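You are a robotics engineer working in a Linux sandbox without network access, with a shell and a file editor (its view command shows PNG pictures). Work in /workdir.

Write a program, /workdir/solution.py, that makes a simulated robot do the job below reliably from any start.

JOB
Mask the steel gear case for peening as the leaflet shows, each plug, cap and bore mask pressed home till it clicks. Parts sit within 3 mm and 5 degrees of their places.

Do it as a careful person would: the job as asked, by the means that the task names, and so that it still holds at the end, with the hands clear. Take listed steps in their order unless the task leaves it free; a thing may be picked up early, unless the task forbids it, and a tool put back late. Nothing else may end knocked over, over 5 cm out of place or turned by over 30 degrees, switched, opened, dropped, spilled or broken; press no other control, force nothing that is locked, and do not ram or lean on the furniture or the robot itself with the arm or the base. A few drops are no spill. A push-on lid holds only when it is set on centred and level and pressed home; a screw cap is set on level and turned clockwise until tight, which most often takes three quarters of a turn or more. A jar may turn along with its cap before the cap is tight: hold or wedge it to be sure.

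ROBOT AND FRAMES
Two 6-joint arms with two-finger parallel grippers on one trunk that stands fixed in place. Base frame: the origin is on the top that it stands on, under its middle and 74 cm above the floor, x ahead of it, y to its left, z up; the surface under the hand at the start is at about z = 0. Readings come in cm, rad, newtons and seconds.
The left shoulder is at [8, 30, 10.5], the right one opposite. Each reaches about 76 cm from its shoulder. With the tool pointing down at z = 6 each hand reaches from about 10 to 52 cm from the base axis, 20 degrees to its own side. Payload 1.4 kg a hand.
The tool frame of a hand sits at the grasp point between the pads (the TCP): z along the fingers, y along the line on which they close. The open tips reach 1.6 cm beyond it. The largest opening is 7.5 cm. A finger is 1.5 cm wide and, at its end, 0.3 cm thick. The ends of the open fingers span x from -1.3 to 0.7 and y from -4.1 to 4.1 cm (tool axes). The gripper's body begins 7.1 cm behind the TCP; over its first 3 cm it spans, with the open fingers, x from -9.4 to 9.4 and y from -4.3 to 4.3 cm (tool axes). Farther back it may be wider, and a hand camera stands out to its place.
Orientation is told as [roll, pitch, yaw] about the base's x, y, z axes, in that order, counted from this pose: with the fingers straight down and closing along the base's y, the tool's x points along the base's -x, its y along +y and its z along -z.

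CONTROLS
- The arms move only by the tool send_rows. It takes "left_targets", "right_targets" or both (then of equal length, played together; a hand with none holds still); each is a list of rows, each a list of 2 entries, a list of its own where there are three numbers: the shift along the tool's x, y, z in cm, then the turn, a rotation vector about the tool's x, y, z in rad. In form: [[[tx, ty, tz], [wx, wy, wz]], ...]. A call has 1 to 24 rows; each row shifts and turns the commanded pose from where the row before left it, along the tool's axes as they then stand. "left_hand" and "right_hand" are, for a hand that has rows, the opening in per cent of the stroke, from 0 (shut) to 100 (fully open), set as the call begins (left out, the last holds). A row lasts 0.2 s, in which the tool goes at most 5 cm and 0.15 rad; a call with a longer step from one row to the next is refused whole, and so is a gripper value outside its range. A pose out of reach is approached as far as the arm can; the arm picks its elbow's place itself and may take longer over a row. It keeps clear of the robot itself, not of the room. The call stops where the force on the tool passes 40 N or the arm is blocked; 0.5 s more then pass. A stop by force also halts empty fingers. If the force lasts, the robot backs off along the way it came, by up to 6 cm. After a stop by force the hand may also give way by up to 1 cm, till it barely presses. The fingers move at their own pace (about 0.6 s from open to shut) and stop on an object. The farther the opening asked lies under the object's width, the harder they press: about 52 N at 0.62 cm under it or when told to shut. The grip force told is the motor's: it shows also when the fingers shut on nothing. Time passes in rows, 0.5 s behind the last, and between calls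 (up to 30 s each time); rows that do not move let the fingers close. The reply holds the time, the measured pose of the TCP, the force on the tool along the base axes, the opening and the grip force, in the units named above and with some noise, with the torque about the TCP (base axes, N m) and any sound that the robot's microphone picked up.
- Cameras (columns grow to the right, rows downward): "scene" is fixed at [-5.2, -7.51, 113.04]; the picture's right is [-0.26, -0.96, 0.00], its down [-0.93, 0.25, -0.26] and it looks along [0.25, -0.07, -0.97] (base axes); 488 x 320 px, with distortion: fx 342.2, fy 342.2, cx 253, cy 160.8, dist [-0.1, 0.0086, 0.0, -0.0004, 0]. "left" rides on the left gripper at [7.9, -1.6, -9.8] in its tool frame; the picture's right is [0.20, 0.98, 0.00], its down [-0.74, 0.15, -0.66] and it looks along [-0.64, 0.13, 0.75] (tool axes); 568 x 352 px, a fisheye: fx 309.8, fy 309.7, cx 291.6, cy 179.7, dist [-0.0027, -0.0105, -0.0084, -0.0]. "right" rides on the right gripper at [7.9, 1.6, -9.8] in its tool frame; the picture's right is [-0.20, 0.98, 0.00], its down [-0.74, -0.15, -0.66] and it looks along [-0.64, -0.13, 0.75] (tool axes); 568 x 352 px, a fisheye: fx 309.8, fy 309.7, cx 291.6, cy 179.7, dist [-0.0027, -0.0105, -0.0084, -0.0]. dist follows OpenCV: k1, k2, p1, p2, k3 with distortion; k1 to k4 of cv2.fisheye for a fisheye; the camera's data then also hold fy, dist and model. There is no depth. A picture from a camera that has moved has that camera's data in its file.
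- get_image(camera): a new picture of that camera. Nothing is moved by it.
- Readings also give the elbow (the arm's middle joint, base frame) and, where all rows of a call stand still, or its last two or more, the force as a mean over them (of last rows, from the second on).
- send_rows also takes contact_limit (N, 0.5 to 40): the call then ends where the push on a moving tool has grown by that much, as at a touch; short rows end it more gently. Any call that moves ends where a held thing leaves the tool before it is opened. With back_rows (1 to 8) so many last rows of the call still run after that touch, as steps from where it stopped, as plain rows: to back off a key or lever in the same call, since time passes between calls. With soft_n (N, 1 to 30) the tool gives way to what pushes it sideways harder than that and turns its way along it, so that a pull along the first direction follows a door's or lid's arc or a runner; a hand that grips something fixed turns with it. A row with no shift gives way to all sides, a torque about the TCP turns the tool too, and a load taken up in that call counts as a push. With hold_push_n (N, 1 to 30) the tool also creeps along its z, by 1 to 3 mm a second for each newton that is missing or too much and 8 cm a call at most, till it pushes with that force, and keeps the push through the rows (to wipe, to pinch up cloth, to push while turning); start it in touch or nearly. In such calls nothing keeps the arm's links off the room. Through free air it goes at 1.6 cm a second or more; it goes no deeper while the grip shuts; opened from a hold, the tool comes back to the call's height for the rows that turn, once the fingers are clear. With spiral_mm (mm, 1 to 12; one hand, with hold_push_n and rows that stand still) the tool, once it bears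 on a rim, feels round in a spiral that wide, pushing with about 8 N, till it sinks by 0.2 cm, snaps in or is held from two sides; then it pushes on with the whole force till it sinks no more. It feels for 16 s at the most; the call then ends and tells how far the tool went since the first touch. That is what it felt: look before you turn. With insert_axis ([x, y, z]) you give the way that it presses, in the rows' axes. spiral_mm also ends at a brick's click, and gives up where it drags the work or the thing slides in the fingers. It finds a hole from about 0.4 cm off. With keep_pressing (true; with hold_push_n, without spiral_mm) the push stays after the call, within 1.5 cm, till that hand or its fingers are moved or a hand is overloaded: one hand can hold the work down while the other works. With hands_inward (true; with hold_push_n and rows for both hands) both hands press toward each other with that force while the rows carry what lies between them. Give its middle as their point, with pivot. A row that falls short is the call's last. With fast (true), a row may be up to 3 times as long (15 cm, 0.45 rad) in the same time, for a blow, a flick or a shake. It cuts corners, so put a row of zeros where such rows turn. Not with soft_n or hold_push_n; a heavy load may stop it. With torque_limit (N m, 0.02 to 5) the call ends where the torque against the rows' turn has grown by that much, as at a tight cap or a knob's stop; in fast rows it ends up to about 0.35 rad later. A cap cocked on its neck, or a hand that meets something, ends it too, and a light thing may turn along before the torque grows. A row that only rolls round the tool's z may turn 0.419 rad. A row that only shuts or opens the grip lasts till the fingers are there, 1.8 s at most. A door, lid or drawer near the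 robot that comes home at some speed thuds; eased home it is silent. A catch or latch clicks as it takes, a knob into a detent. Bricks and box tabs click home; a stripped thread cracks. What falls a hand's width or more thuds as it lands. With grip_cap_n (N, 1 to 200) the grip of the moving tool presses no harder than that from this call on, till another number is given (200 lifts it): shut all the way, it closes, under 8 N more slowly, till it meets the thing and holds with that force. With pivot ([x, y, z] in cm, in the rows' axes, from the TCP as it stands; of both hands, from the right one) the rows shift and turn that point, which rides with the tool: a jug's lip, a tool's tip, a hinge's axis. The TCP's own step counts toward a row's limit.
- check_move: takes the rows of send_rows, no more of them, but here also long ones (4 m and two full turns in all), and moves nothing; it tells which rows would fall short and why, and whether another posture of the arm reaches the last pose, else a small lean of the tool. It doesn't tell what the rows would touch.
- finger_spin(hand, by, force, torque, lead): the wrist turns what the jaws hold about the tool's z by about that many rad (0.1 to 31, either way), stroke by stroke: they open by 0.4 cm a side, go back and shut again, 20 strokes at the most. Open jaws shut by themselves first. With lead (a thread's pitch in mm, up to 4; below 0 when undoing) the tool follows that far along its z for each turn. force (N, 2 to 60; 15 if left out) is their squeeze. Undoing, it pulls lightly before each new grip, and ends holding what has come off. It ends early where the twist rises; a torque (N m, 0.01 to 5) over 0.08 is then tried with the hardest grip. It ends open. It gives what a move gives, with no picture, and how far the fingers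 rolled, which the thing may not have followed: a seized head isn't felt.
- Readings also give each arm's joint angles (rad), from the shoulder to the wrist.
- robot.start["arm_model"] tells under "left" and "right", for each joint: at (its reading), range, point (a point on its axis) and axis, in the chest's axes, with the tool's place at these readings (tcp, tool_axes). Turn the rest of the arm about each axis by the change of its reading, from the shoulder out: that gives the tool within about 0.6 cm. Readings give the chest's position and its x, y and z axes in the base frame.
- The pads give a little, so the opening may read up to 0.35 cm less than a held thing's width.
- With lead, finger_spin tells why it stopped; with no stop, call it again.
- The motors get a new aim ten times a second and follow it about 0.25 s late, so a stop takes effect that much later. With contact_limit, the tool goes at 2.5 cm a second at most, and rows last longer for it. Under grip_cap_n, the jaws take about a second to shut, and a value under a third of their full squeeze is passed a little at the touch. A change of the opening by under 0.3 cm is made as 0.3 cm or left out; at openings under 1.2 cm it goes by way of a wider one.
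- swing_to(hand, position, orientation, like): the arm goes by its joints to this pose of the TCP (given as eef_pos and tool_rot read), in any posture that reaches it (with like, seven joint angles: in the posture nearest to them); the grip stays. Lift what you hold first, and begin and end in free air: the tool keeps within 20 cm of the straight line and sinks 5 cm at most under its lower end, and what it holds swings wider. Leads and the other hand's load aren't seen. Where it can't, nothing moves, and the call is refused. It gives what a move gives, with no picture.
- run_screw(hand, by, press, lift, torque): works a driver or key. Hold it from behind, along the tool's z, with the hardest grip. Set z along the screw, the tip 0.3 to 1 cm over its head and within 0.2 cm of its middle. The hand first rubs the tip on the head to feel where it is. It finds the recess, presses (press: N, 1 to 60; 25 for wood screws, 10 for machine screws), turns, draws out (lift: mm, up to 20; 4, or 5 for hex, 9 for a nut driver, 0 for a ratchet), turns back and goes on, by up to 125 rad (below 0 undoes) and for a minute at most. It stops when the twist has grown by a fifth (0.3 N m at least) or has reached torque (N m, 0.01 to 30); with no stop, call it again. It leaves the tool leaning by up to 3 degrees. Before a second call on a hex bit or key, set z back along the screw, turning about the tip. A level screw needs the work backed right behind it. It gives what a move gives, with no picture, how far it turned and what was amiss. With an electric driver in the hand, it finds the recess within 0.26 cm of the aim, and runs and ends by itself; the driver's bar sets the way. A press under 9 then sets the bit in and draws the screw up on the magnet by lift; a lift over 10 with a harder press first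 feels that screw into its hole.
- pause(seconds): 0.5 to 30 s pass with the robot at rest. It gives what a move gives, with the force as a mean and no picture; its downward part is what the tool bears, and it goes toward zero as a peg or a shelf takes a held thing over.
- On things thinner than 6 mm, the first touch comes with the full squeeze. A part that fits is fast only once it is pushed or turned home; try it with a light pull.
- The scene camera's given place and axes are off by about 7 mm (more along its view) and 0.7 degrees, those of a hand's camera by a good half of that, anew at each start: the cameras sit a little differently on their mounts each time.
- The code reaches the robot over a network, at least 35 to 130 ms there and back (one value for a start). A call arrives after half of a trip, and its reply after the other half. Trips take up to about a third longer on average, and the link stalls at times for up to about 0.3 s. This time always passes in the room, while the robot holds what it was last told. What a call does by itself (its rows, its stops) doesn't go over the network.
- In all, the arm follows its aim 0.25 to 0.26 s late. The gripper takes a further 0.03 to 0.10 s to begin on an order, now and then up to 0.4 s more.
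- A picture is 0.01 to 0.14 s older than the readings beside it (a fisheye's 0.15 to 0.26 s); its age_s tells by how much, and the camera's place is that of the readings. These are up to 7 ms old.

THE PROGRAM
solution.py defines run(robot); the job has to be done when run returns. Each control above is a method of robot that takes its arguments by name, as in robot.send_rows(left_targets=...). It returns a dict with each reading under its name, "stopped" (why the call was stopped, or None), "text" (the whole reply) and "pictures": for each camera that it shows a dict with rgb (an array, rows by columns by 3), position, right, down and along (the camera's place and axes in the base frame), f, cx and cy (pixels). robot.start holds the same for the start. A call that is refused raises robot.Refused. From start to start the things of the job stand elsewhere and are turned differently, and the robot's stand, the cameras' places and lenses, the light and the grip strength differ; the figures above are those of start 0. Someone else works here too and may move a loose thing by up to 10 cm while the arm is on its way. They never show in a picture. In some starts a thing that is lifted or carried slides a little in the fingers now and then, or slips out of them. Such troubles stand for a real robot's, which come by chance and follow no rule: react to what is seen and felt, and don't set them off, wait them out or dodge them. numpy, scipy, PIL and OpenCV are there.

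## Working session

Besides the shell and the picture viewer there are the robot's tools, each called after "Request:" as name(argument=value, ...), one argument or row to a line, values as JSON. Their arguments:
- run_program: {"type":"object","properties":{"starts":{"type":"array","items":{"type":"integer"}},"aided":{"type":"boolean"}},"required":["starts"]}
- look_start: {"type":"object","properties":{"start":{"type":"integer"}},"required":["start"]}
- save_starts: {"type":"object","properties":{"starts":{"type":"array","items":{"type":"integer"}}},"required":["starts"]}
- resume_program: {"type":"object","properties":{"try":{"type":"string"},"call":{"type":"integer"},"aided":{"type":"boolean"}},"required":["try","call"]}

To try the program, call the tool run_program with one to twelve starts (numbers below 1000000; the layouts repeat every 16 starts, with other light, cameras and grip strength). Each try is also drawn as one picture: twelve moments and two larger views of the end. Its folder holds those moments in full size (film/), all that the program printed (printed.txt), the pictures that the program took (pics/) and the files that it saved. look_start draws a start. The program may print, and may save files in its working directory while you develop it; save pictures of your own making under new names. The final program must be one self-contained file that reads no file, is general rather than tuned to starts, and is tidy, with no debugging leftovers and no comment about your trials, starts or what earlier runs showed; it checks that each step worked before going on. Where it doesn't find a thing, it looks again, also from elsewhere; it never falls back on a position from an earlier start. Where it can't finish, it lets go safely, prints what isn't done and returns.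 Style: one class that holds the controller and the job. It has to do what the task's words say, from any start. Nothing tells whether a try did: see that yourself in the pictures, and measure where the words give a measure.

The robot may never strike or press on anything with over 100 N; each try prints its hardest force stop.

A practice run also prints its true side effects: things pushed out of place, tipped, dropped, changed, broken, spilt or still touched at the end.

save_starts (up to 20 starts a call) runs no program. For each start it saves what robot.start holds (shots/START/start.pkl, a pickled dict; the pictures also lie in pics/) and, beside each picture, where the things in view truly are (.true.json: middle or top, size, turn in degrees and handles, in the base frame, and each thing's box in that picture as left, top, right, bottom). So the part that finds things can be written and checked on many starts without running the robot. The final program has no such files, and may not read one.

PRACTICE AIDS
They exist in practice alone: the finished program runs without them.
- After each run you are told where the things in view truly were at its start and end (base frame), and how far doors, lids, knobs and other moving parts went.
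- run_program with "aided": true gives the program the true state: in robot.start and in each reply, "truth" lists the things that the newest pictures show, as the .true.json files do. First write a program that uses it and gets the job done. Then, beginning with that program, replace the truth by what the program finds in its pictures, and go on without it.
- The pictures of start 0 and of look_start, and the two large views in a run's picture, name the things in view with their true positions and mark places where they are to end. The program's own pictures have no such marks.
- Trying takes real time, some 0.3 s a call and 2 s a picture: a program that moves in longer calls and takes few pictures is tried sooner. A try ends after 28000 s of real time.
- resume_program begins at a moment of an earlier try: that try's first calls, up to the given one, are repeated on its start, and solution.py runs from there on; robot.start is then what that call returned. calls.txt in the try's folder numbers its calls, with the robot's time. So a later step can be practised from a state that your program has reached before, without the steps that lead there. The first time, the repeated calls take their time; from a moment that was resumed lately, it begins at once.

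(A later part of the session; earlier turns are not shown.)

```bash
cd /workdir && sed -n 800,1150p src/e_job.py
```

```text
                self.examine(part)
            self.pick(part)
        except RuntimeError:
            part.fails, part.place = part.fails + 1, None
            raise

    def plan_rest(self, hand, gap):
        """A free spot for the held part, with it so turned that it can be taken as its seat needs; the tool's pose."""
        held, heights = self.held[hand], self.heights()
        kind, fitters = held.kind, self.fitters(held.kind)
        free = cv2.distanceTransform((heights == 0).astype(np.uint8), cv2.DIST_L2, 5) * CELL - PARTS[kind].radius
        spots = GRID[::8, ::8][(free[::8, ::8] > 1.8) & (GRID[::8, ::8, 0] > 12)]
        spots = spots[(abs(spots[:, 1]) < 45) & (spots[:, 0] < 46)]
        turns = pose(spots[:, None], HEADINGS[::2]).reshape(-1, 4, 4)
        for rest in rests(held.grip, kind):
            tools = turns @ rest @ np.linalg.inv(held.grip)
            room = np.minimum(self.room(hand, tools), self.room(hand, shifted(tools, UP * STANDOFF)))
            fine = (room > 0.04) & (from_body(tools) > 9)
            fine[fine] = self.clearance(heights, backed(tools[fine], 0.4), hand_points(gap)) > 0
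            if not fine.any():
                continue
            places, onward = turns[fine], np.full(fine.sum(), -1.0)
            for picker, way in product(SIDE, grips(kind, rest)):
                if self.useful(picker, way.use, fitters):
                    far = reach(picker, places[:, :3, 3])
                    easy = np.minimum(EASY_REACH - 3 - far, far - 19) / 10
                    for tool in backed(way.tools[way.cost <= way.cost.min()][::6], STANDOFF):
                        limits = self.room(picker, places @ tool), (from_body(places @ tool) - 7) / 20, easy
                        onward = np.maximum(onward, np.min(limits, 0))
            score = (np.minimum(room[fine], 0.15) + np.minimum(onward, 0.3)
                     + 0.04 * np.minimum(free[cells(places[:, :3, 3])], 6)
                     + 0.5 * self.chance(len(places), max(held.tries - 1, 0)))
            for tool in tools[fine][ranked(score, 10)]:
                if self.allowed(hand, tool):
                    return tool
        raise RuntimeError(f"no free spot for a {NAMES[kind]}")

    def put_down(self, hand):
        """Sets the held part on the bench."""
        held = self.held[hand]
        part = PARTS[held.kind]
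        gap = max(self.gap(hand) + 1.3, 0 if part.lying is None else 2 * part.radius + 1.2)
        tool = self.plan_rest(hand, gap)
        self.travel(hand, shifted(tool, UP * STANDOFF))
        self.glide(hand, shifted(tool, UP * 0.8))
        self.glide(hand, shifted(tool, -UP * 0.15), contact_limit=8)
        self.release(hand, gap)
        place = tool @ held.grip
        self.parts.append(loose_part(held.kind, middle(place, held.kind), 1.0, place))
        self.withdraw(hand, backed(self.tool(hand), STANDOFF))

    def see_held(self, view, hand):
        """Finds in the hand's own picture how the part lies in its fingers: as it was taken, unless it has slid."""
        held, squash = self.held[hand], min(self.squash(hand), 1)
        best = firm = track_part(view, held.kind, view.tool @ held.taken, (0.25, 0.03, 0.02), 12, squash)
        to_beat = firm.share + 0.12 if firm else 0
        for tilt in (0, -0.3, 0.3) if to_beat < 0.97 else ():
            place = view.tool @ pose(UP * TIP, turn([0, tilt, 0])) @ pose(-UP * TIP) @ held.taken
            fit = track_part(view, held.kind, place, (0.5, 0.15, 0.2), 22, squash, view.tool[:3, 1])
            if fit and fit.share > to_beat:
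                best, to_beat = fit, fit.share + 0.03
        if not best or best.share < 0.35:
            raise RuntimeError(f"the {NAMES[held.kind]} does not lie in the fingers as it should")
        held.grip = np.linalg.inv(view.tool) @ best.place
        if best is not firm:
            held.taken = held.grip

    def plan_pass(self, giver):
        """The giver's pose for a pass, and which of the two crossed poses the taker has."""
        held, taker = self.held[giver], OTHER[giver]
        if giver not in self.meetings:
            spots = np.array(list(product((17, 21, 25, 30, 35), (-12, -6, 0, 6, 12), (7, 10, 13))), float)
            leans = turn(list(product(np.arange(-1.2, 1.21, 0.3), np.arange(-1.2, 1.21, 0.3), [0])))
            self.meetings[giver] = pose(spots[:, None], (HEADINGS[::2, None] @ DOWN @ leans).reshape(-1, 3, 3))
            self.meetings[giver] = self.meetings[giver][self.room(giver, self.meetings[giver]) > 0.25]
        tools = self.meetings[giver]
        takers = taker_poses(tools @ held.grip, tools, held.kind, PARTS[held.kind].take)
        room = np.minimum(np.minimum(self.room(taker, takers), self.room(taker, backed(takers, 9))),
                          self.room(giver, tools))
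        wrists = carry(takers, [[-4.4, 0, -26]])[..., 0, :2], carry(tools, [[-4.4, 0, -20]])[..., 0, :2]
        post = np.minimum(*(np.linalg.norm(wrist, axis=-1) for wrist in wrists))
        score = (np.minimum(room, 0.45) - 0.015 * tools[:, 2, 3] - 0.15 * self.on_case(tools[:, :3, 3], 4)
                 - np.maximum(17 - post, 0) + 0.3 * self.chance(room.shape, held.tries - 1))
        heights = self.heights()
        for crossing, index in zip(*np.unravel_index(np.argsort(-score, axis=None)[:3000], score.shape)):
            poses = np.array([tools[index], takers[crossing, index], backed(takers[crossing, index], 9)])
            if room[crossing, index] > 0.1 and self.clearance(heights, poses, hand_points(3)).min() > 2.5:
                return tools[index], crossing
        raise RuntimeError("no place for the hands to meet")

    def pass_on(self, giver):
        """Passes a part that is held by its foot to the other hand, which takes it by the head."""
        taker, held = OTHER[giver], self.held[giver]
        kind, part = held.kind, PARTS[held.kind]
        self.travel(giver, self.plan_pass(giver)[0])
        view = self.look(giver)
        self.see_held(view, giver)
        tool, crossing = self.plan_pass(giver)
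        if np.linalg.norm(step_between(self.tool(giver), tool) / ([2.0] * 3 + [0.2] * 3)) > 1:
            crossing = int(np.argmax(self.room(taker, taker_poses(view.tool @ held.grip, view.tool, kind, part.take))))
        gap = 2 * part.head + 1.0
        for take in np.arange(part.take * (1 if held.tries == 1 else 0.8), 0.5, -0.1):
            fingers = carry(taker_poses(held.grip, np.eye(4), kind, take)[crossing], np.vstack(finger_points(gap)))
            if not (fingers[:, 0] < EDGE + 0.22)[fingers[:, 2] < TIP + 0.2].any():
                break
        else:
            raise RuntimeError(f"too little of the {NAMES[kind]} stands out of the fingers")
        place = self.tool(giver) @ held.grip
        goal = taker_poses(place, self.tool(giver), kind, take)[crossing]
        self.set_gap(taker, gap)
        self.travel(taker, backed(goal, 9), alone=False)
        self.glide(taker, backed(goal, 2.2), pace=2.5)
        view = self.look(taker)
        squash = min(self.squash(giver), 1)
        fit = track_part(view, kind, self.tool(giver) @ held.grip, (0.5, 0.25, 0.02), 22, squash)
        if not fit or fit.share < 0.5:
            raise RuntimeError(f"the {taker} camera does not make out the {NAMES[kind]} in the other hand")
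        if part.is_cap and cap_evidence(view, kind, fit.place, squash) < -1:
            held.grip, held.use = flipped(held.grip, kind), "move"
            raise RuntimeError(f"the {NAMES[kind]} is held the wrong way round")
        goal = taker_poses(fit.place, self.tool(giver), kind, take)[crossing]
        self.settle(taker, goal, UP * TIP, np.array([0.12, 0.15, 0.15]))
        self.shut(taker, kind, fit.place, "fit")
        self.release(giver)
        self.withdraw(giver, self.tool(giver) @ pose([-3.5, 0, -2.5]))
        self.park(giver)

    # ------------------------------------------------------------ fitting a part

    def go_over_seat(self, hand):
        """Chooses a seat for the held part and takes it there, high enough to clear all that is on the case."""
        held = self.held[hand]
        seats, tools, room = self.seat_poses(hand, held.kind, held.grip)
        shown = self.shows(hand, shifted(tools, UP * 2), carry(self.case, case_edges()[0][::12]))[0].mean(1)
        others = self.seat_poses(OTHER[hand], held.kind, held.grip)[2].reshape(-1, len(HEADINGS)).max(1)
        score = (2 * np.minimum(room, 0.25) + np.minimum(shown, 0.5) - 0.3 * (others > 0.15).repeat(len(HEADINGS))
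                 + 2 * self.chance(len(tools), held.tries - 1)
                 - 5 * (room < 0.03) - 5 * (self.clearance(self.heights(), tools, hand_points(3)[-50:]) < 0.5))
        best = score.argmax()
        self.travel(hand, shifted(tools[best], UP * (6.5 - carry(tools[best], [held.grip[:3, 3]])[0, 2])))
        return seats[best]

    def see_mouth(self, hand, seat, learn=False):
        """Finds the case and the held part in one picture; returns the part's pose as it first meets its seat."""
        view = self.look(hand)
        fit = self.see_case(view)
        if not fit:
            self.back_off()
            moved = self.find_case()[1]
            if moved is not None:
                self.move_case(moved @ self.case)
            raise RuntimeError("the case is not where it was")
        if np.linalg.norm((view.pose @ fit.seen - self.case)[:2, 3]) > 1.2:
            self.move_case(view.pose @ fit.seen)
        if learn:
            self.learn(view, fit)
        self.see_held(view, hand)
        mouth = shifted(seat_place(view.pose @ fit.seen, seat), UP * way_in(SEATS[seat][0]))
        return pose(mouth[:3, 3], axes_from(mouth[:3, 2], (view.tool @ self.held[hand].grip)[:3, 0]))

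    def foot(self, hand):
        """Where the held part's foot is, and how it moves with each joint."""
        tools = self.tool_at(hand, self.joints(hand) + 1e-3 * np.vstack([np.zeros(6), np.eye(6)]))
        feet = (tools @ self.held[hand].grip)[:, :3, 3]
        return feet[0], (feet[1:] - feet[0]).T / 1e-3

    def off_aim(self, hand, point):
        """The turns of the wrist after which the shoulder alone lowers the foot onto a point, and their way in cm."""
        foot, rates = self.foot(hand)
        turns = np.r_[0, 0, 0, np.linalg.solve(rates[:, [1, 3, 4]], point - foot)[1:], 0]
        return turns, np.linalg.norm(rates @ turns)

    def trim(self, hand, point):
        """Aims the foot by the wrist alone, as the other joints stick and have play."""
        wrist = PITCH + SWAY
        for _ in range(4):
            turns, way = self.off_aim(hand, point)
            if way < 0.04:
                return
            rise = np.minimum(np.arange(1, len(WOBBLE) + 1) / 3, 1)
            self.jog(hand, wrist * (np.outer(rise, turns - self.slack[hand]) + np.outer(WOBBLE, JOINT_FRICTION)))
            self.slack[hand] = self.slack[hand] * (1 - wrist)

    def lower(self, hand, by):
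        """Lowers or lifts the foot by the shoulder alone, which keeps it on one arc."""
        lead = SHOULDER * (np.sign(by) * JOINT_FRICTION - self.slack[hand])
        change = lead - SHOULDER * by / self.foot(hand)[1][2, 1]
        if not self.jog(hand, np.linspace(0, change, 4 + int(5 * abs(by)))[1:]):
            self.slack[hand] = self.slack[hand] + lead

    def line_up(self, hand, seat, mouth, aside):
        """Brings the held part upright and just over its seat, till a picture shows it there; returns the mouth."""
        for attempt in range(5):
            held, tool = self.held[hand], self.tool(hand)
            across = unit(tool[:3, 1] * [1, 1, 0])
            goal = shifted(mouth, aside[0] * np.cross(UP, across) + aside[1] * across)
            left, way = step_between(goal, tool @ held.grip), self.off_aim(hand, goal[:3, 3])[1]
            if abs(left[2] - HOVER) > 0.5 or np.linalg.norm(left[3:]) > 0.07 or way > 0.5:
                joints = self.joints_to(hand, goal @ np.linalg.inv(held.grip))
                above = self.tool_at(hand, joints + SHOULDER * HOVER / self.foot(hand)[1][2, 1])
                if np.linalg.norm(left[:2]) > 1:
                    self.glide(hand, shifted(above, UP * max(left[2] - HOVER, 0)))
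                self.glide(hand, above, pace=0.5)
            elif attempt and way < 0.055:
                break
            self.trim(hand, goal[:3, 3])
            mouth = self.see_mouth(hand, seat)
        return mouth

    def depth(self, hand, mouth):
        return mouth[2, 3] - self.foot(hand)[0][2]

    def dip(self, hand, mouth):
        """Lowers the part with a light push, and rocks it if it stays on the rim; True if it seems to be in."""
        self.lower(hand, DIP - self.depth(hand, mouth))
        if self.depth(hand, mouth) < 0.2 + 0.45 * way_in(self.held[hand].kind):
            self.jog(hand, ROCKING)
        return self.depth(hand, mouth) > 0.5

    def press(self, hand):
        """Grips hard and pushes straight down, harder and harder, till the part clicks."""
        self.squeeze(hand, FULL_GRIP)
        if self.squash(hand) < 0.75:
            return  # A cap that gives so much is not on its pin.
        down = -UP @ self.tool(hand)[:3, :3]
        pushes = [dict(hold_push_n=force, insert_axis=down.tolist(), **{hand + "_targets": [STILL] * rows})
                  for force, rows in ((20, 5), (30, 5), (30, 10))]
        pushes += [{hand + "_targets": [[(0.25 * down).tolist(), STILL[1]]] * 2}] * 4
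        for push in pushes:
            if self.clicked or self.call("send_rows", **push)["stopped"]:
                break

    def loosen(self, hand):
        """Lets a plug that is partly in find its own line in the hole."""
        self.ease(hand)
        self.set_gap(hand, self.gap(hand) + 0.6)
        self.squeeze(hand, LIGHT_GRIP)

    def feel_grip(self, hand, seat):
        """With the foot on the rim of its seat, the rim's height tells how far from the camera the part is held."""
        held, view = self.held[hand], self.look(hand)
        fit = self.see_case(view)
        if fit:
            self.see_held(view, hand)
            rim = seat_place(view.pose @ fit.seen, seat)[2, 3] + way_in(held.kind) - 0.05
            place = view.tool @ held.grip
            place = slid(view, place, place[:3, 3], np.clip(rim - place[2, 3], -0.5, 0.5))
            held.grip = held.taken = np.linalg.inv(view.tool) @ place

    def seated(self, hand, seat):
        """Whether a part shows on this seat, from where the hand is or else from another side."""
        kind, place = SEATS[seat][0], seat_place(self.case, seat)
        for again in (False, True):
            tool = self.aim_at(hand, middle(place, kind), 19, 0) if again else None
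            if tool is not None:
                self.travel(hand, tool)
            fit = track_part(self.look(hand), kind, place, (0.4, 0.15, 0.03), 10)
            if fit and fit.share > 0.45:
                return True
        return False

    def fit(self, hand):
        """Takes the held part to an open seat and presses it home."""
        kind, seat = self.held[hand].kind, self.go_over_seat(hand)
        mouth, self.clicked, presses = self.see_mouth(hand, seat, learn=True), False, 0
        for aside in SEARCH:
            mouth = self.line_up(hand, seat, mouth, aside)
            entered = self.dip(hand, mouth)
            if entered and not self.clicked:
                if presses % 2 and not PARTS[kind].is_cap:
                    self.loosen(hand)
                self.press(hand)
                presses += 1
            if not self.clicked and (not entered or self.squash(hand) < 0.75):
                self.feel_grip(hand, seat)
            self.ease(hand)
            if not self.clicked:
                self.lower(hand, -HOVER - self.depth(hand, mouth))
            if self.clicked:
                break
            self.squeeze(hand, LIGHT_GRIP)
        else:
            raise RuntimeError(f"the {NAMES[kind]} does not go into its seat")
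        self.filled.add(seat)
        self.release(hand)
        self.withdraw(hand, shifted(self.tool(hand), UP * STANDOFF))
        if not self.seated(hand, seat):
            self.unseat(seat)
            raise RuntimeError(f"the {NAMES[kind]} did not stay in its seat")

    # ------------------------------------------------------------ the job

    def missing(self):
        return [kind for kind in ORDER for _ in self.open_seats(kind)]

    def advance(self):
        """Takes the next step: fits, passes on or puts down the part that a hand holds, or else picks one up."""
        for hand, held in self.held.items():
            if held:
                held.tries += 1
                steps = {"fit": self.fit, "pass": self.pass_on, "move": self.put_down}
                return steps[held.use if held.tries <= 2 else "move"](hand)
        return self.fetch(self.missing()[0])

    def back_off(self):
        """Takes a hand that is close to the other one or to the work a little way off, an empty one first."""
        for hand in sorted(SIDE, key=lambda hand: self.held[hand] is not None):
            tool = self.tool(hand)
            if self.apart(hand, tool) < 5:
                self.withdraw(hand, backed(tool, STANDOFF))
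            elif self.clearance(self.heights(), tool, self.load_points(hand)) < 2:
                self.withdraw(hand, shifted(backed(tool, 1), UP * 2.5))

    def attempt(self, step, *arguments, then_back_off=True):
        """Runs a step; if it does not work, says why, backs off and returns False."""
        try:
            step(*arguments)
            return True
        except (RuntimeError, self.robot.Refused) as trouble:
            if str(trouble) != self.last_trouble:
                print(f"Trouble: {trouble}.")
            self.last_trouble = str(trouble)
        if then_back_off:
            self.attempt(self.back_off, then_back_off=False)
        return False

    def prepare(self):
        """Learns where the case and the parts are, and how far the arms are from their readings."""
        views = self.calibrate()
        if self.find_case()[1] is not None:
            raise RuntimeError("the case has moved")
        self.sweep(views)

    def run(self):
        ready = any(self.attempt(self.prepare) for _ in range(3))
        most = 0
        while ready and self.missing() and self.stuck < 40:
            self.attempt(self.advance)
            self.stuck = 0 if len(self.filled) > most else self.stuck + 1
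            most = max(most, len(self.filled))
        for hand, _ in product(SIDE, range(2)):
            if self.held[hand]:
                self.attempt(self.put_down, hand)
            self.attempt(self.park, hand)
        missing = ", ".join(NAMES[kind] for kind in self.missing())
        print(f"Not fitted: {missing}." if missing else "The case is masked.")


def run(robot):
    Masker(robot).run()
```

```bash
cd /workdir && cat src/d_plan.py; cat dev_tail.py; cat rep.py
```

```text
# ---------------------------------------------------------------- ways to hold a part

# A part's head is held at this angle to the fingers: the push then runs through the wrist, and the foot shows.
SLANT = 0.22
# By so much one finger may stand lower than the other.
CANTS = (0, -0.1, 0.1, -0.2, 0.2, -0.3, 0.3, -0.42, 0.42, -0.55, 0.55)
CELL = 0.25
GRID = np.stack(np.meshgrid(np.arange(-8, 74, CELL), np.arange(-92, 70, CELL), [0.0], indexing="ij"), -1)[:, :, 0]
HALF_TURN = pose(axes=turn(UP * np.pi))
HEADINGS = turn(np.radians(np.arange(0, 360, 10))[:, None] * UP)


def cells(points):
    index = np.round((points[..., :2] - GRID[0, 0, :2]) / CELL).astype(int)
    return np.clip(index[..., 0], 0, GRID.shape[0] - 1), np.clip(index[..., 1], 0, GRID.shape[1] - 1)


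def raise_disc(heights, centre, radius, top):
    (first_x, last_x), (first_y, last_y) = cells(np.array([centre - radius, centre + radius]))
    window = np.s_[first_x:last_x + 1, first_y:last_y + 1]
    within = np.linalg.norm(GRID[window][..., :2] - centre[:2], axis=-1) <= radius
    heights[window] = np.maximum(heights[window], top * within)


def backed(tools, by):
    return tools @ pose(-UP * by)


def reach(hand, points):
    """How far points lie from a hand's shoulder, seen from above."""
    return np.hypot(points[..., 0] - 6, points[..., 1] - 30 * SIDE[hand])


def from_body(tools):
    """How far a hand at these poses stays from the axes of the shoulders and of the post between them."""
    points = carry(tools, hand_points(3)[-50:])
    return np.min([reach(hand, points) for hand in SIDE] + [2 + np.linalg.norm(points[..., :2], axis=-1)], 0).min(-1)


def loose_part(kind, spot, worth, place=None):
    """A part on the bench.

    worth: how surely it is there. heading: the summed evidence of where its head points.
    fails: how often taking it has failed. planned: the tool's pose that was planned, by that count.
    """
    return SimpleNamespace(kind=kind, spot=spot, worth=worth, place=place, fails=0, planned={},
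                           heading=np.zeros(3) if place is None else 2 * place[:3, 2])


def head_hold(kind, take):
    """A part's pose in the tool's frame when its head is held and its foot points ahead."""
    return pose([MIDDLE, 0, TIP], turn([0, SLANT, 0])) @ pose(UP * (PARTS[kind].length - take), DOWN)


def way_in(kind):
    """How far a part goes into or onto its seat."""
    return BOSSES[kind][2] - BOSS_TOP if PARTS[kind].is_cap else 1.0


def centred(grip, kind):
    """A part's pose in the tool's frame once the pads have squared it between them, if they hold it by its sides."""
    if abs(grip[1, 2]) > 0.5:
        return grip
    axes = axes_from(grip[:3, 2] * [1, 0, 1], np.cross([0, 1, 0], grip[:3, 2]))
    return pose(middle(grip, kind) * [1, 0, 1] - axes[:, 2] * PARTS[kind].length / 2, axes)


def rests(grip, kind):
    """Poses, on the bench at the origin, in which to set down a held part: the most useful ones first."""
    place, part = pose(axes=DOWN) @ grip, PARTS[kind]
    stands = part.lying is None or (part.is_cap and place[2, 2] > 0.85)
    for tilt in [0] if stands else [part.lying, 0.7, np.pi - 0.85, 0, np.pi]:
        rest = tilted(place, kind, tilt)
        yield shifted(rest, -middle(rest, kind) * [1, 1, 0] - UP * underside(rest, kind))


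def grips(kind, place):
    """Ways to take a part that rests in this pose, each with the tool's poses, the opening, its use and its costs.

    The use is "fit" where the part can go straight to its seat, "pass" where the other hand can take
    its head, and "move" where it can only be put down elsewhere.
    """
    part, axis, found = PARTS[kind], place[:3, 2], []
    floor = underside(place, kind) + 0.12

    def add(use, axes, anchor, tool_x, depth, width, cost, fine=True):
        """The anchor comes to lie at tool_x and so deep in the fingers, or less where a tip would meet the floor."""
        for spare in (0.9, 0.45):
            tools = pose(anchor - axes @ [tool_x, 0, TIP - depth], axes)
            tips = list(product((FINGER[-1, 1], EDGE), np.array([-1, 1]) * ((width + spare) / 2 + 0.27), [TIP]))
            back = np.maximum(floor - carry(tools, tips)[..., 2].min(-1), 0) / -axes[:, 2, 2]
            shallow = np.maximum(back + 0.28 - depth, 0)
            keep = fine & (shallow <= (0.4 if use == "move" else 0))
            if keep.any():
                found.append(SimpleNamespace(tools=backed(tools, back[:, None])[keep], gap=width + spare, use=use,
                                             cost=(cost + 0.15 * (spare < 0.9) + 1.5 * shallow)[keep]))

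    if abs(axis[2]) > 0.9:
        top = along(place, part.length * (axis[2] > 0))
        width = 2 * part.head + 0.4 if axis[2] > 0 else 2 * part.radius
        down = -UP if abs(axis[2]) > 0.985 else -axis * np.sign(axis[2])
        for extra, cant in product((0, -0.15, 0.15, -0.3, 0.35, -0.55, -0.8), (0, -0.25, 0.25, -0.48, 0.48)):
            use = "fit" if axis[2] > 0 and abs(extra) < 0.32 and not cant else "move"
            axes = axes_from(down, HEADINGS[:, 0]) @ turn([cant, 0, 0]) @ turn([0, -SLANT - extra, 0])
            add(use, axes, top + 0.6 * down, 0.0, part.take - 0.6 + 0.4 * part.is_cap, width + abs(cant),
                abs(extra) + abs(cant))
        return found
    level = unit(axis * [1, 1, 0])
    leans, cants = np.array(list(product(np.arange(-0.75, 0.76, 0.125), CANTS))).T
    leaning = turn(cants[:, None] * [1, 0, 0]) @ turn(leans[:, None] * [0, 1, 0])
    cost, width = 0.2 * np.abs(leans) + 0.6 * np.abs(cants), 2 * part.radius
    for sign in (1, -1):
        axes = axes_from(-UP, sign * level) @ leaning
        ahead = sign * np.arcsin(axes[:, :, 2] @ axis)
        if part.is_cap:
            clear, over = (ahead > -0.12) & (ahead < 0.8), 0 * ahead
            add("move", axes, middle(place, kind), 0.0, 0.75, width, cost)
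        else:
            # A plug is taken by its flange, or with the fingers' straight edges clear of it however they lean.
            clear, over = (ahead > -0.2) & (ahead < 0.45), np.maximum(0.6 * ahead, -0.85 * part.radius * ahead)
            add("move", axes, along(place, 1.1), -0.1, 0.75, width, cost + 0.2)
        if sign > 0:
            add("pass", axes, along(place, part.give - over[:, None]), EDGE, 0.75 if part.is_cap else 0.6, width,
                cost + over, clear & (np.abs(cants) < 0.35))
        elif not part.is_cap:
            add("move", axes, along(place, 1.65 + over[:, None]), EDGE, 0.6, width, cost + 0.5 * over, over < 0.3)
        for angle in np.radians([20, 35, 70, 90, 110, 145, 160]):
            across = part.length * np.sin(angle) + 2 * part.head * abs(np.cos(angle)) + 0.3
            add("move", axes_from(-UP, sign * turn(UP * angle) @ level) @ leaning, middle(place, kind),
                0.0, 0.75, across, cost + 0.3 + 0.3 * abs(np.sin(2 * angle)))
    return found


def taker_poses(place, giver, kind, take):
    """The two poses in which a hand holds a part's head with its fingers across those of the giver."""
    across = giver[..., :3, 1]
    crossed = np.stack([axes_from(place[..., :3, 2], sign * across) for sign in (1, -1)])
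    return pose(place[..., :3, 3], crossed) @ np.linalg.inv(head_hold(kind, take))


def blocked_by_hand(view, tool, gap):
    """The pixels of a hand camera's picture that its own gripper fills."""
    mask = np.zeros(view.rgb.shape[:2], np.uint8)
    for finger in finger_points(gap):
        for piece in (finger[:, 2] > -1.3, finger[:, 2] < -1.1):
            fill_hull(mask, project(view, carry(tool, finger[piece])))
    fill_hull(mask, project(view, carry(tool, list(product((-9.4, 1.5), (-5.5, 0, 5.5), (-5.2, -7.1))))))
    return mask




# ======== development tail
import pickle as _pk, time as _tm, traceback as _tb
np.set_printoptions(precision=2, suppress=True, linewidth=170)
_LOG = []
_NOTES = open("notes.txt", "w")
def note(*a): print(*a, file=_NOTES, flush=True)
class Recorder:
    def __init__(s, robot): s.r = robot; s.start = robot.start; s.Refused = robot.Refused; _LOG.append(("start", {}, robot.start)); s.n = 0
    def __getattr__(s, name):
        def f(**k):
            s.n += 1
            try: r = getattr(s.r, name)(**k)
            except s.Refused as e: _LOG.append((name, k, str(e))); note("   refused", name, e); raise
            _LOG.append((name, k, r))
            if name == "check_move": return r
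            extra = [l for l in r["text"].split("\n") if l and not l.startswith(("left_", "right_", "left joints", "right joints", "chest", "clock", "stops so far"))] if name != "get_image" else []
            if r.get("stopped") or extra: note("   reply", s.n, name, r.get("stopped"), extra)
            return r
        return f
_track = track_part
_VIEWS = []
def track_part(view, kind, place, spread, span, squash=1.0, hinge=None):
    f = _track(view, kind, place, spread, span, squash, hinge)
    if span or spread[1] == 0.1:
        note("   track", view.n, kind, spread[1], None if not f else f"share {f.share:.2f} hits {f.hits} sq {squash:.2f} moved {(middle(f.place,kind)-middle(place,kind))} turn {np.degrees(np.arccos(min(1,f.place[:3,2]@place[:3,2]))):.0f} mid {middle(f.place,kind)} tilt {np.degrees(np.arccos(f.place[2,2])):.0f}")
        _VIEWS.append((view.n, kind, view.pose, place, f and f.place, f and f.share, view.hands, spread, span, squash))
    return f
_evidence = cap_evidence
def cap_evidence(view, kind, place, squash=1.0):
    e = _evidence(view, kind, place, squash); note("   evidence %.1f" % e, "axis", place[:3, 2]); return e
class Dev(Masker):
    def look(s, camera):
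        v = super().look(camera); v.n = s.robot.n; return v
    def see_case(s, view, case=None):
        f = super().see_case(view, case)
        note("   case", view.n, view.camera, None if not f else f"share {f.share:.2f} hits {f.hits} off {step_between(s.case, view.pose @ f.seen) * [1,1,1,57,57,57]}")
        return f
    def plan_pick(s, part, near=None):
        n = s.robot.n; p = super().plan_pick(part, near)
        if p is None: return note("   plan NONE asks", s.robot.n - n)
        g = np.linalg.inv(p.tool) @ part.place; note("   plan", p.hand, p.use, round(p.gap, 2), "z", p.tool[:3, 2], "asks", s.robot.n - n, "foot", g[:3, 3], "axis", g[:3, 2]); return p
    def settle(s, hand, goal, point, within, tries=3):
        n = s.robot.n; super().settle(hand, goal, point, within, tries)
        note("   settle", s.robot.n - n, (carry(s.tool(hand), [point]) - carry(goal, [point]))[0] @ goal[:3, :3])
    def shut(s, hand, kind, place, use):
        try: super().shut(hand, kind, place, use)
        finally: note("   shut", hand, s.gap(hand), s.now[hand + "_gripper_force"], s.held[hand] and s.held[hand].grip[:3, 3])
    def see_held(s, view, hand):
        super().see_held(view, hand); g = s.held[hand].grip; note("   held foot", g[:3, 3], "axis", g[:3, 2])
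    def see_mouth(s, hand, seat, learn=False):
        m = super().see_mouth(hand, seat, learn); T = s.tool(hand); y = unit(T[:3, 1] * [1, 1, 0]); A = np.array([np.cross(UP, y), y, UP]); s.A = A
        note("   mouth", s.robot.n, "foot-mouth", A @ (s.foot(hand)[0] - m[:3, 3]), "way %.3f" % s.off_aim(hand, m[:3, 3])[1], "tilt", np.degrees(A @ ((T @ s.held[hand].grip)[:3, 2] - m[:3, 2]))[:2]); s.mouth = m; return m
    def trim(s, hand, point):
        n = s.robot.n; w = s.off_aim(hand, point)[1]; super().trim(hand, point); note("   trim", s.robot.n - n, "%.3f -> %.3f" % (w, s.off_aim(hand, point)[1]))
    def lower(s, hand, by):
        super().lower(hand, by); note("   lower %.2f" % by, "foot-mouth", s.A @ (s.foot(hand)[0] - s.mouth[:3, 3]), "F", s.now[hand + "_ft_force"])
    def dip(s, hand, mouth):
        r = super().dip(hand, mouth); note("   dipped", r, s.A @ (s.foot(hand)[0] - mouth[:3, 3]), "F", s.now[hand + "_ft_force"], s.gap(hand)); return r
    def feel_grip(s, hand, seat):
        g = s.held[hand].grip; super().feel_grip(hand, seat); note("   felt", s.held[hand].grip[:3, 3] - g[:3, 3])
    def seated(s, hand, seat):
        r = super().seated(hand, seat); note("   seated", r, seat, len(s.filled)); return r
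    def press(s, hand):
        n = s.robot.n; super().press(hand)
        note("   pressed", s.clicked, "calls", s.robot.n - n, s.held[hand] and s.A @ (s.foot(hand)[0] - s.mouth[:3, 3]), "F", s.now.get(hand + "_mean force"), s.now[hand + "_ft_force"], s.gap(hand))
    def sweep(s, views=()):
        super().sweep(views)
        for h in SIDE: note("errors", h, np.degrees(s.errors[h][:10]), s.errors[h][10:13], np.degrees(s.errors[h][13:16]), s.errors[h][16:18], np.degrees(s.errors[h][18:]))
        note("case", s.case[:3, 3], [(p.kind, p.spot[:2].round(0).tolist(), round(float(p.worth), 2)) for p in sorted(s.parts, key=lambda p: p.kind)])
        cv2.imwrite("map.png", np.clip(s.heights()[::-1, ::-1] * 20, 0, 255).astype(np.uint8))
def _wrap(name):
    base = getattr(Dev, name)
    def f(s, *a, **k):
        if name != "advance": note(f"[{s.robot.n} t={s.now['clock']:.0f} real={_tm.time()-_T0:.0f}]", name, *[(x.kind, x.spot) if hasattr(x, "spot") else x for x in a if isinstance(x, (str, int, np.integer)) or hasattr(x, "spot")])
        try: return base(s, *a, **k)
        except RuntimeError as e:
            if name in ("advance", "prepare"): note("!!", e)
            raise
    setattr(Dev, name, f)
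for _n in ("prepare", "sweep", "advance", "fetch", "examine", "pick", "put_down", "pass_on", "fit", "back_off", "loosen", "shove"): _wrap(_n)
_T0 = _tm.time()
#EXTRA
def run(robot):
    m = Dev(Recorder(robot))
    try: m.run()
    except KeyboardInterrupt: pass
    except Exception: note(_tb.format_exc()); print(_tb.format_exc()[-1200:])
    finally:
        note("end", m.now["clock"], _tm.time() - _T0)
        _pk.dump((_LOG, _VIEWS, {k: v for k, v in m.__dict__.items() if k not in ("robot", "meetings", "now")}), open("log.pkl", "wb"))
"""replay helper: views of a logged run with its final calibration"""
import pickle,sys,os
from core import *
np.set_printoptions(precision=2,suppress=True,linewidth=200)
def load(d):
    log,tv,st=pickle.load(open(f'/workdir/runs/{d}/log.pkl','rb'))
    m=Masker(SimpleNamespace(start=log[0][2]))
    for k in ('errors','case','case_fits','finger_fits'): setattr(m,k,st[k])
    m.log,m.tv,m.st=log,tv,st
    if len(m.errors["left"])<20:
        m.errors={h:USUAL_ERRORS for h in SIDE};m.reckon();m.reckon()
    return m
def pics(m): return [i for i,(n,k,r) in enumerate(m.log) if n=='get_image']
def view(m,i):
    cam=m.log[i][1]['camera'];j=i
    while m.log[j][0]=='get_image' or isinstance(m.log[j][2],str): j-=1
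    m.now=m.log[j][2]
    v=make_view(m.log[i][2]['pictures'][cam]);v.camera,v.readings,v.n=cam,{h:(m.joints(h),m.gap(h)) for h in SIDE},i
    add_colours(v);return m.place_camera(v)
def crop(v,c,r=24,z=4,img=None):
    img=v.rgb if img is None else img
    M=np.array([[z,0,-z*(c[0]-r)],[0,z,-z*(c[1]-r)]],float)
    return cv2.warpAffine(img,M,(2*r*z,2*r*z),flags=cv2.INTER_CUBIC),M
def sheet(ims,cols,out='/workdir/tmp/a.png'):
    ims=list(ims);ims+=[0*ims[0]]*(-len(ims)%cols)
    cv2.imwrite(out,np.vstack([np.hstack(ims[i:i+cols]) for i in range(0,len(ims),cols)])[...,::-1])
def label(im,t): return cv2.putText(np.ascontiguousarray(im),t,(2,12),0,.42,(255,0,255),1)
```

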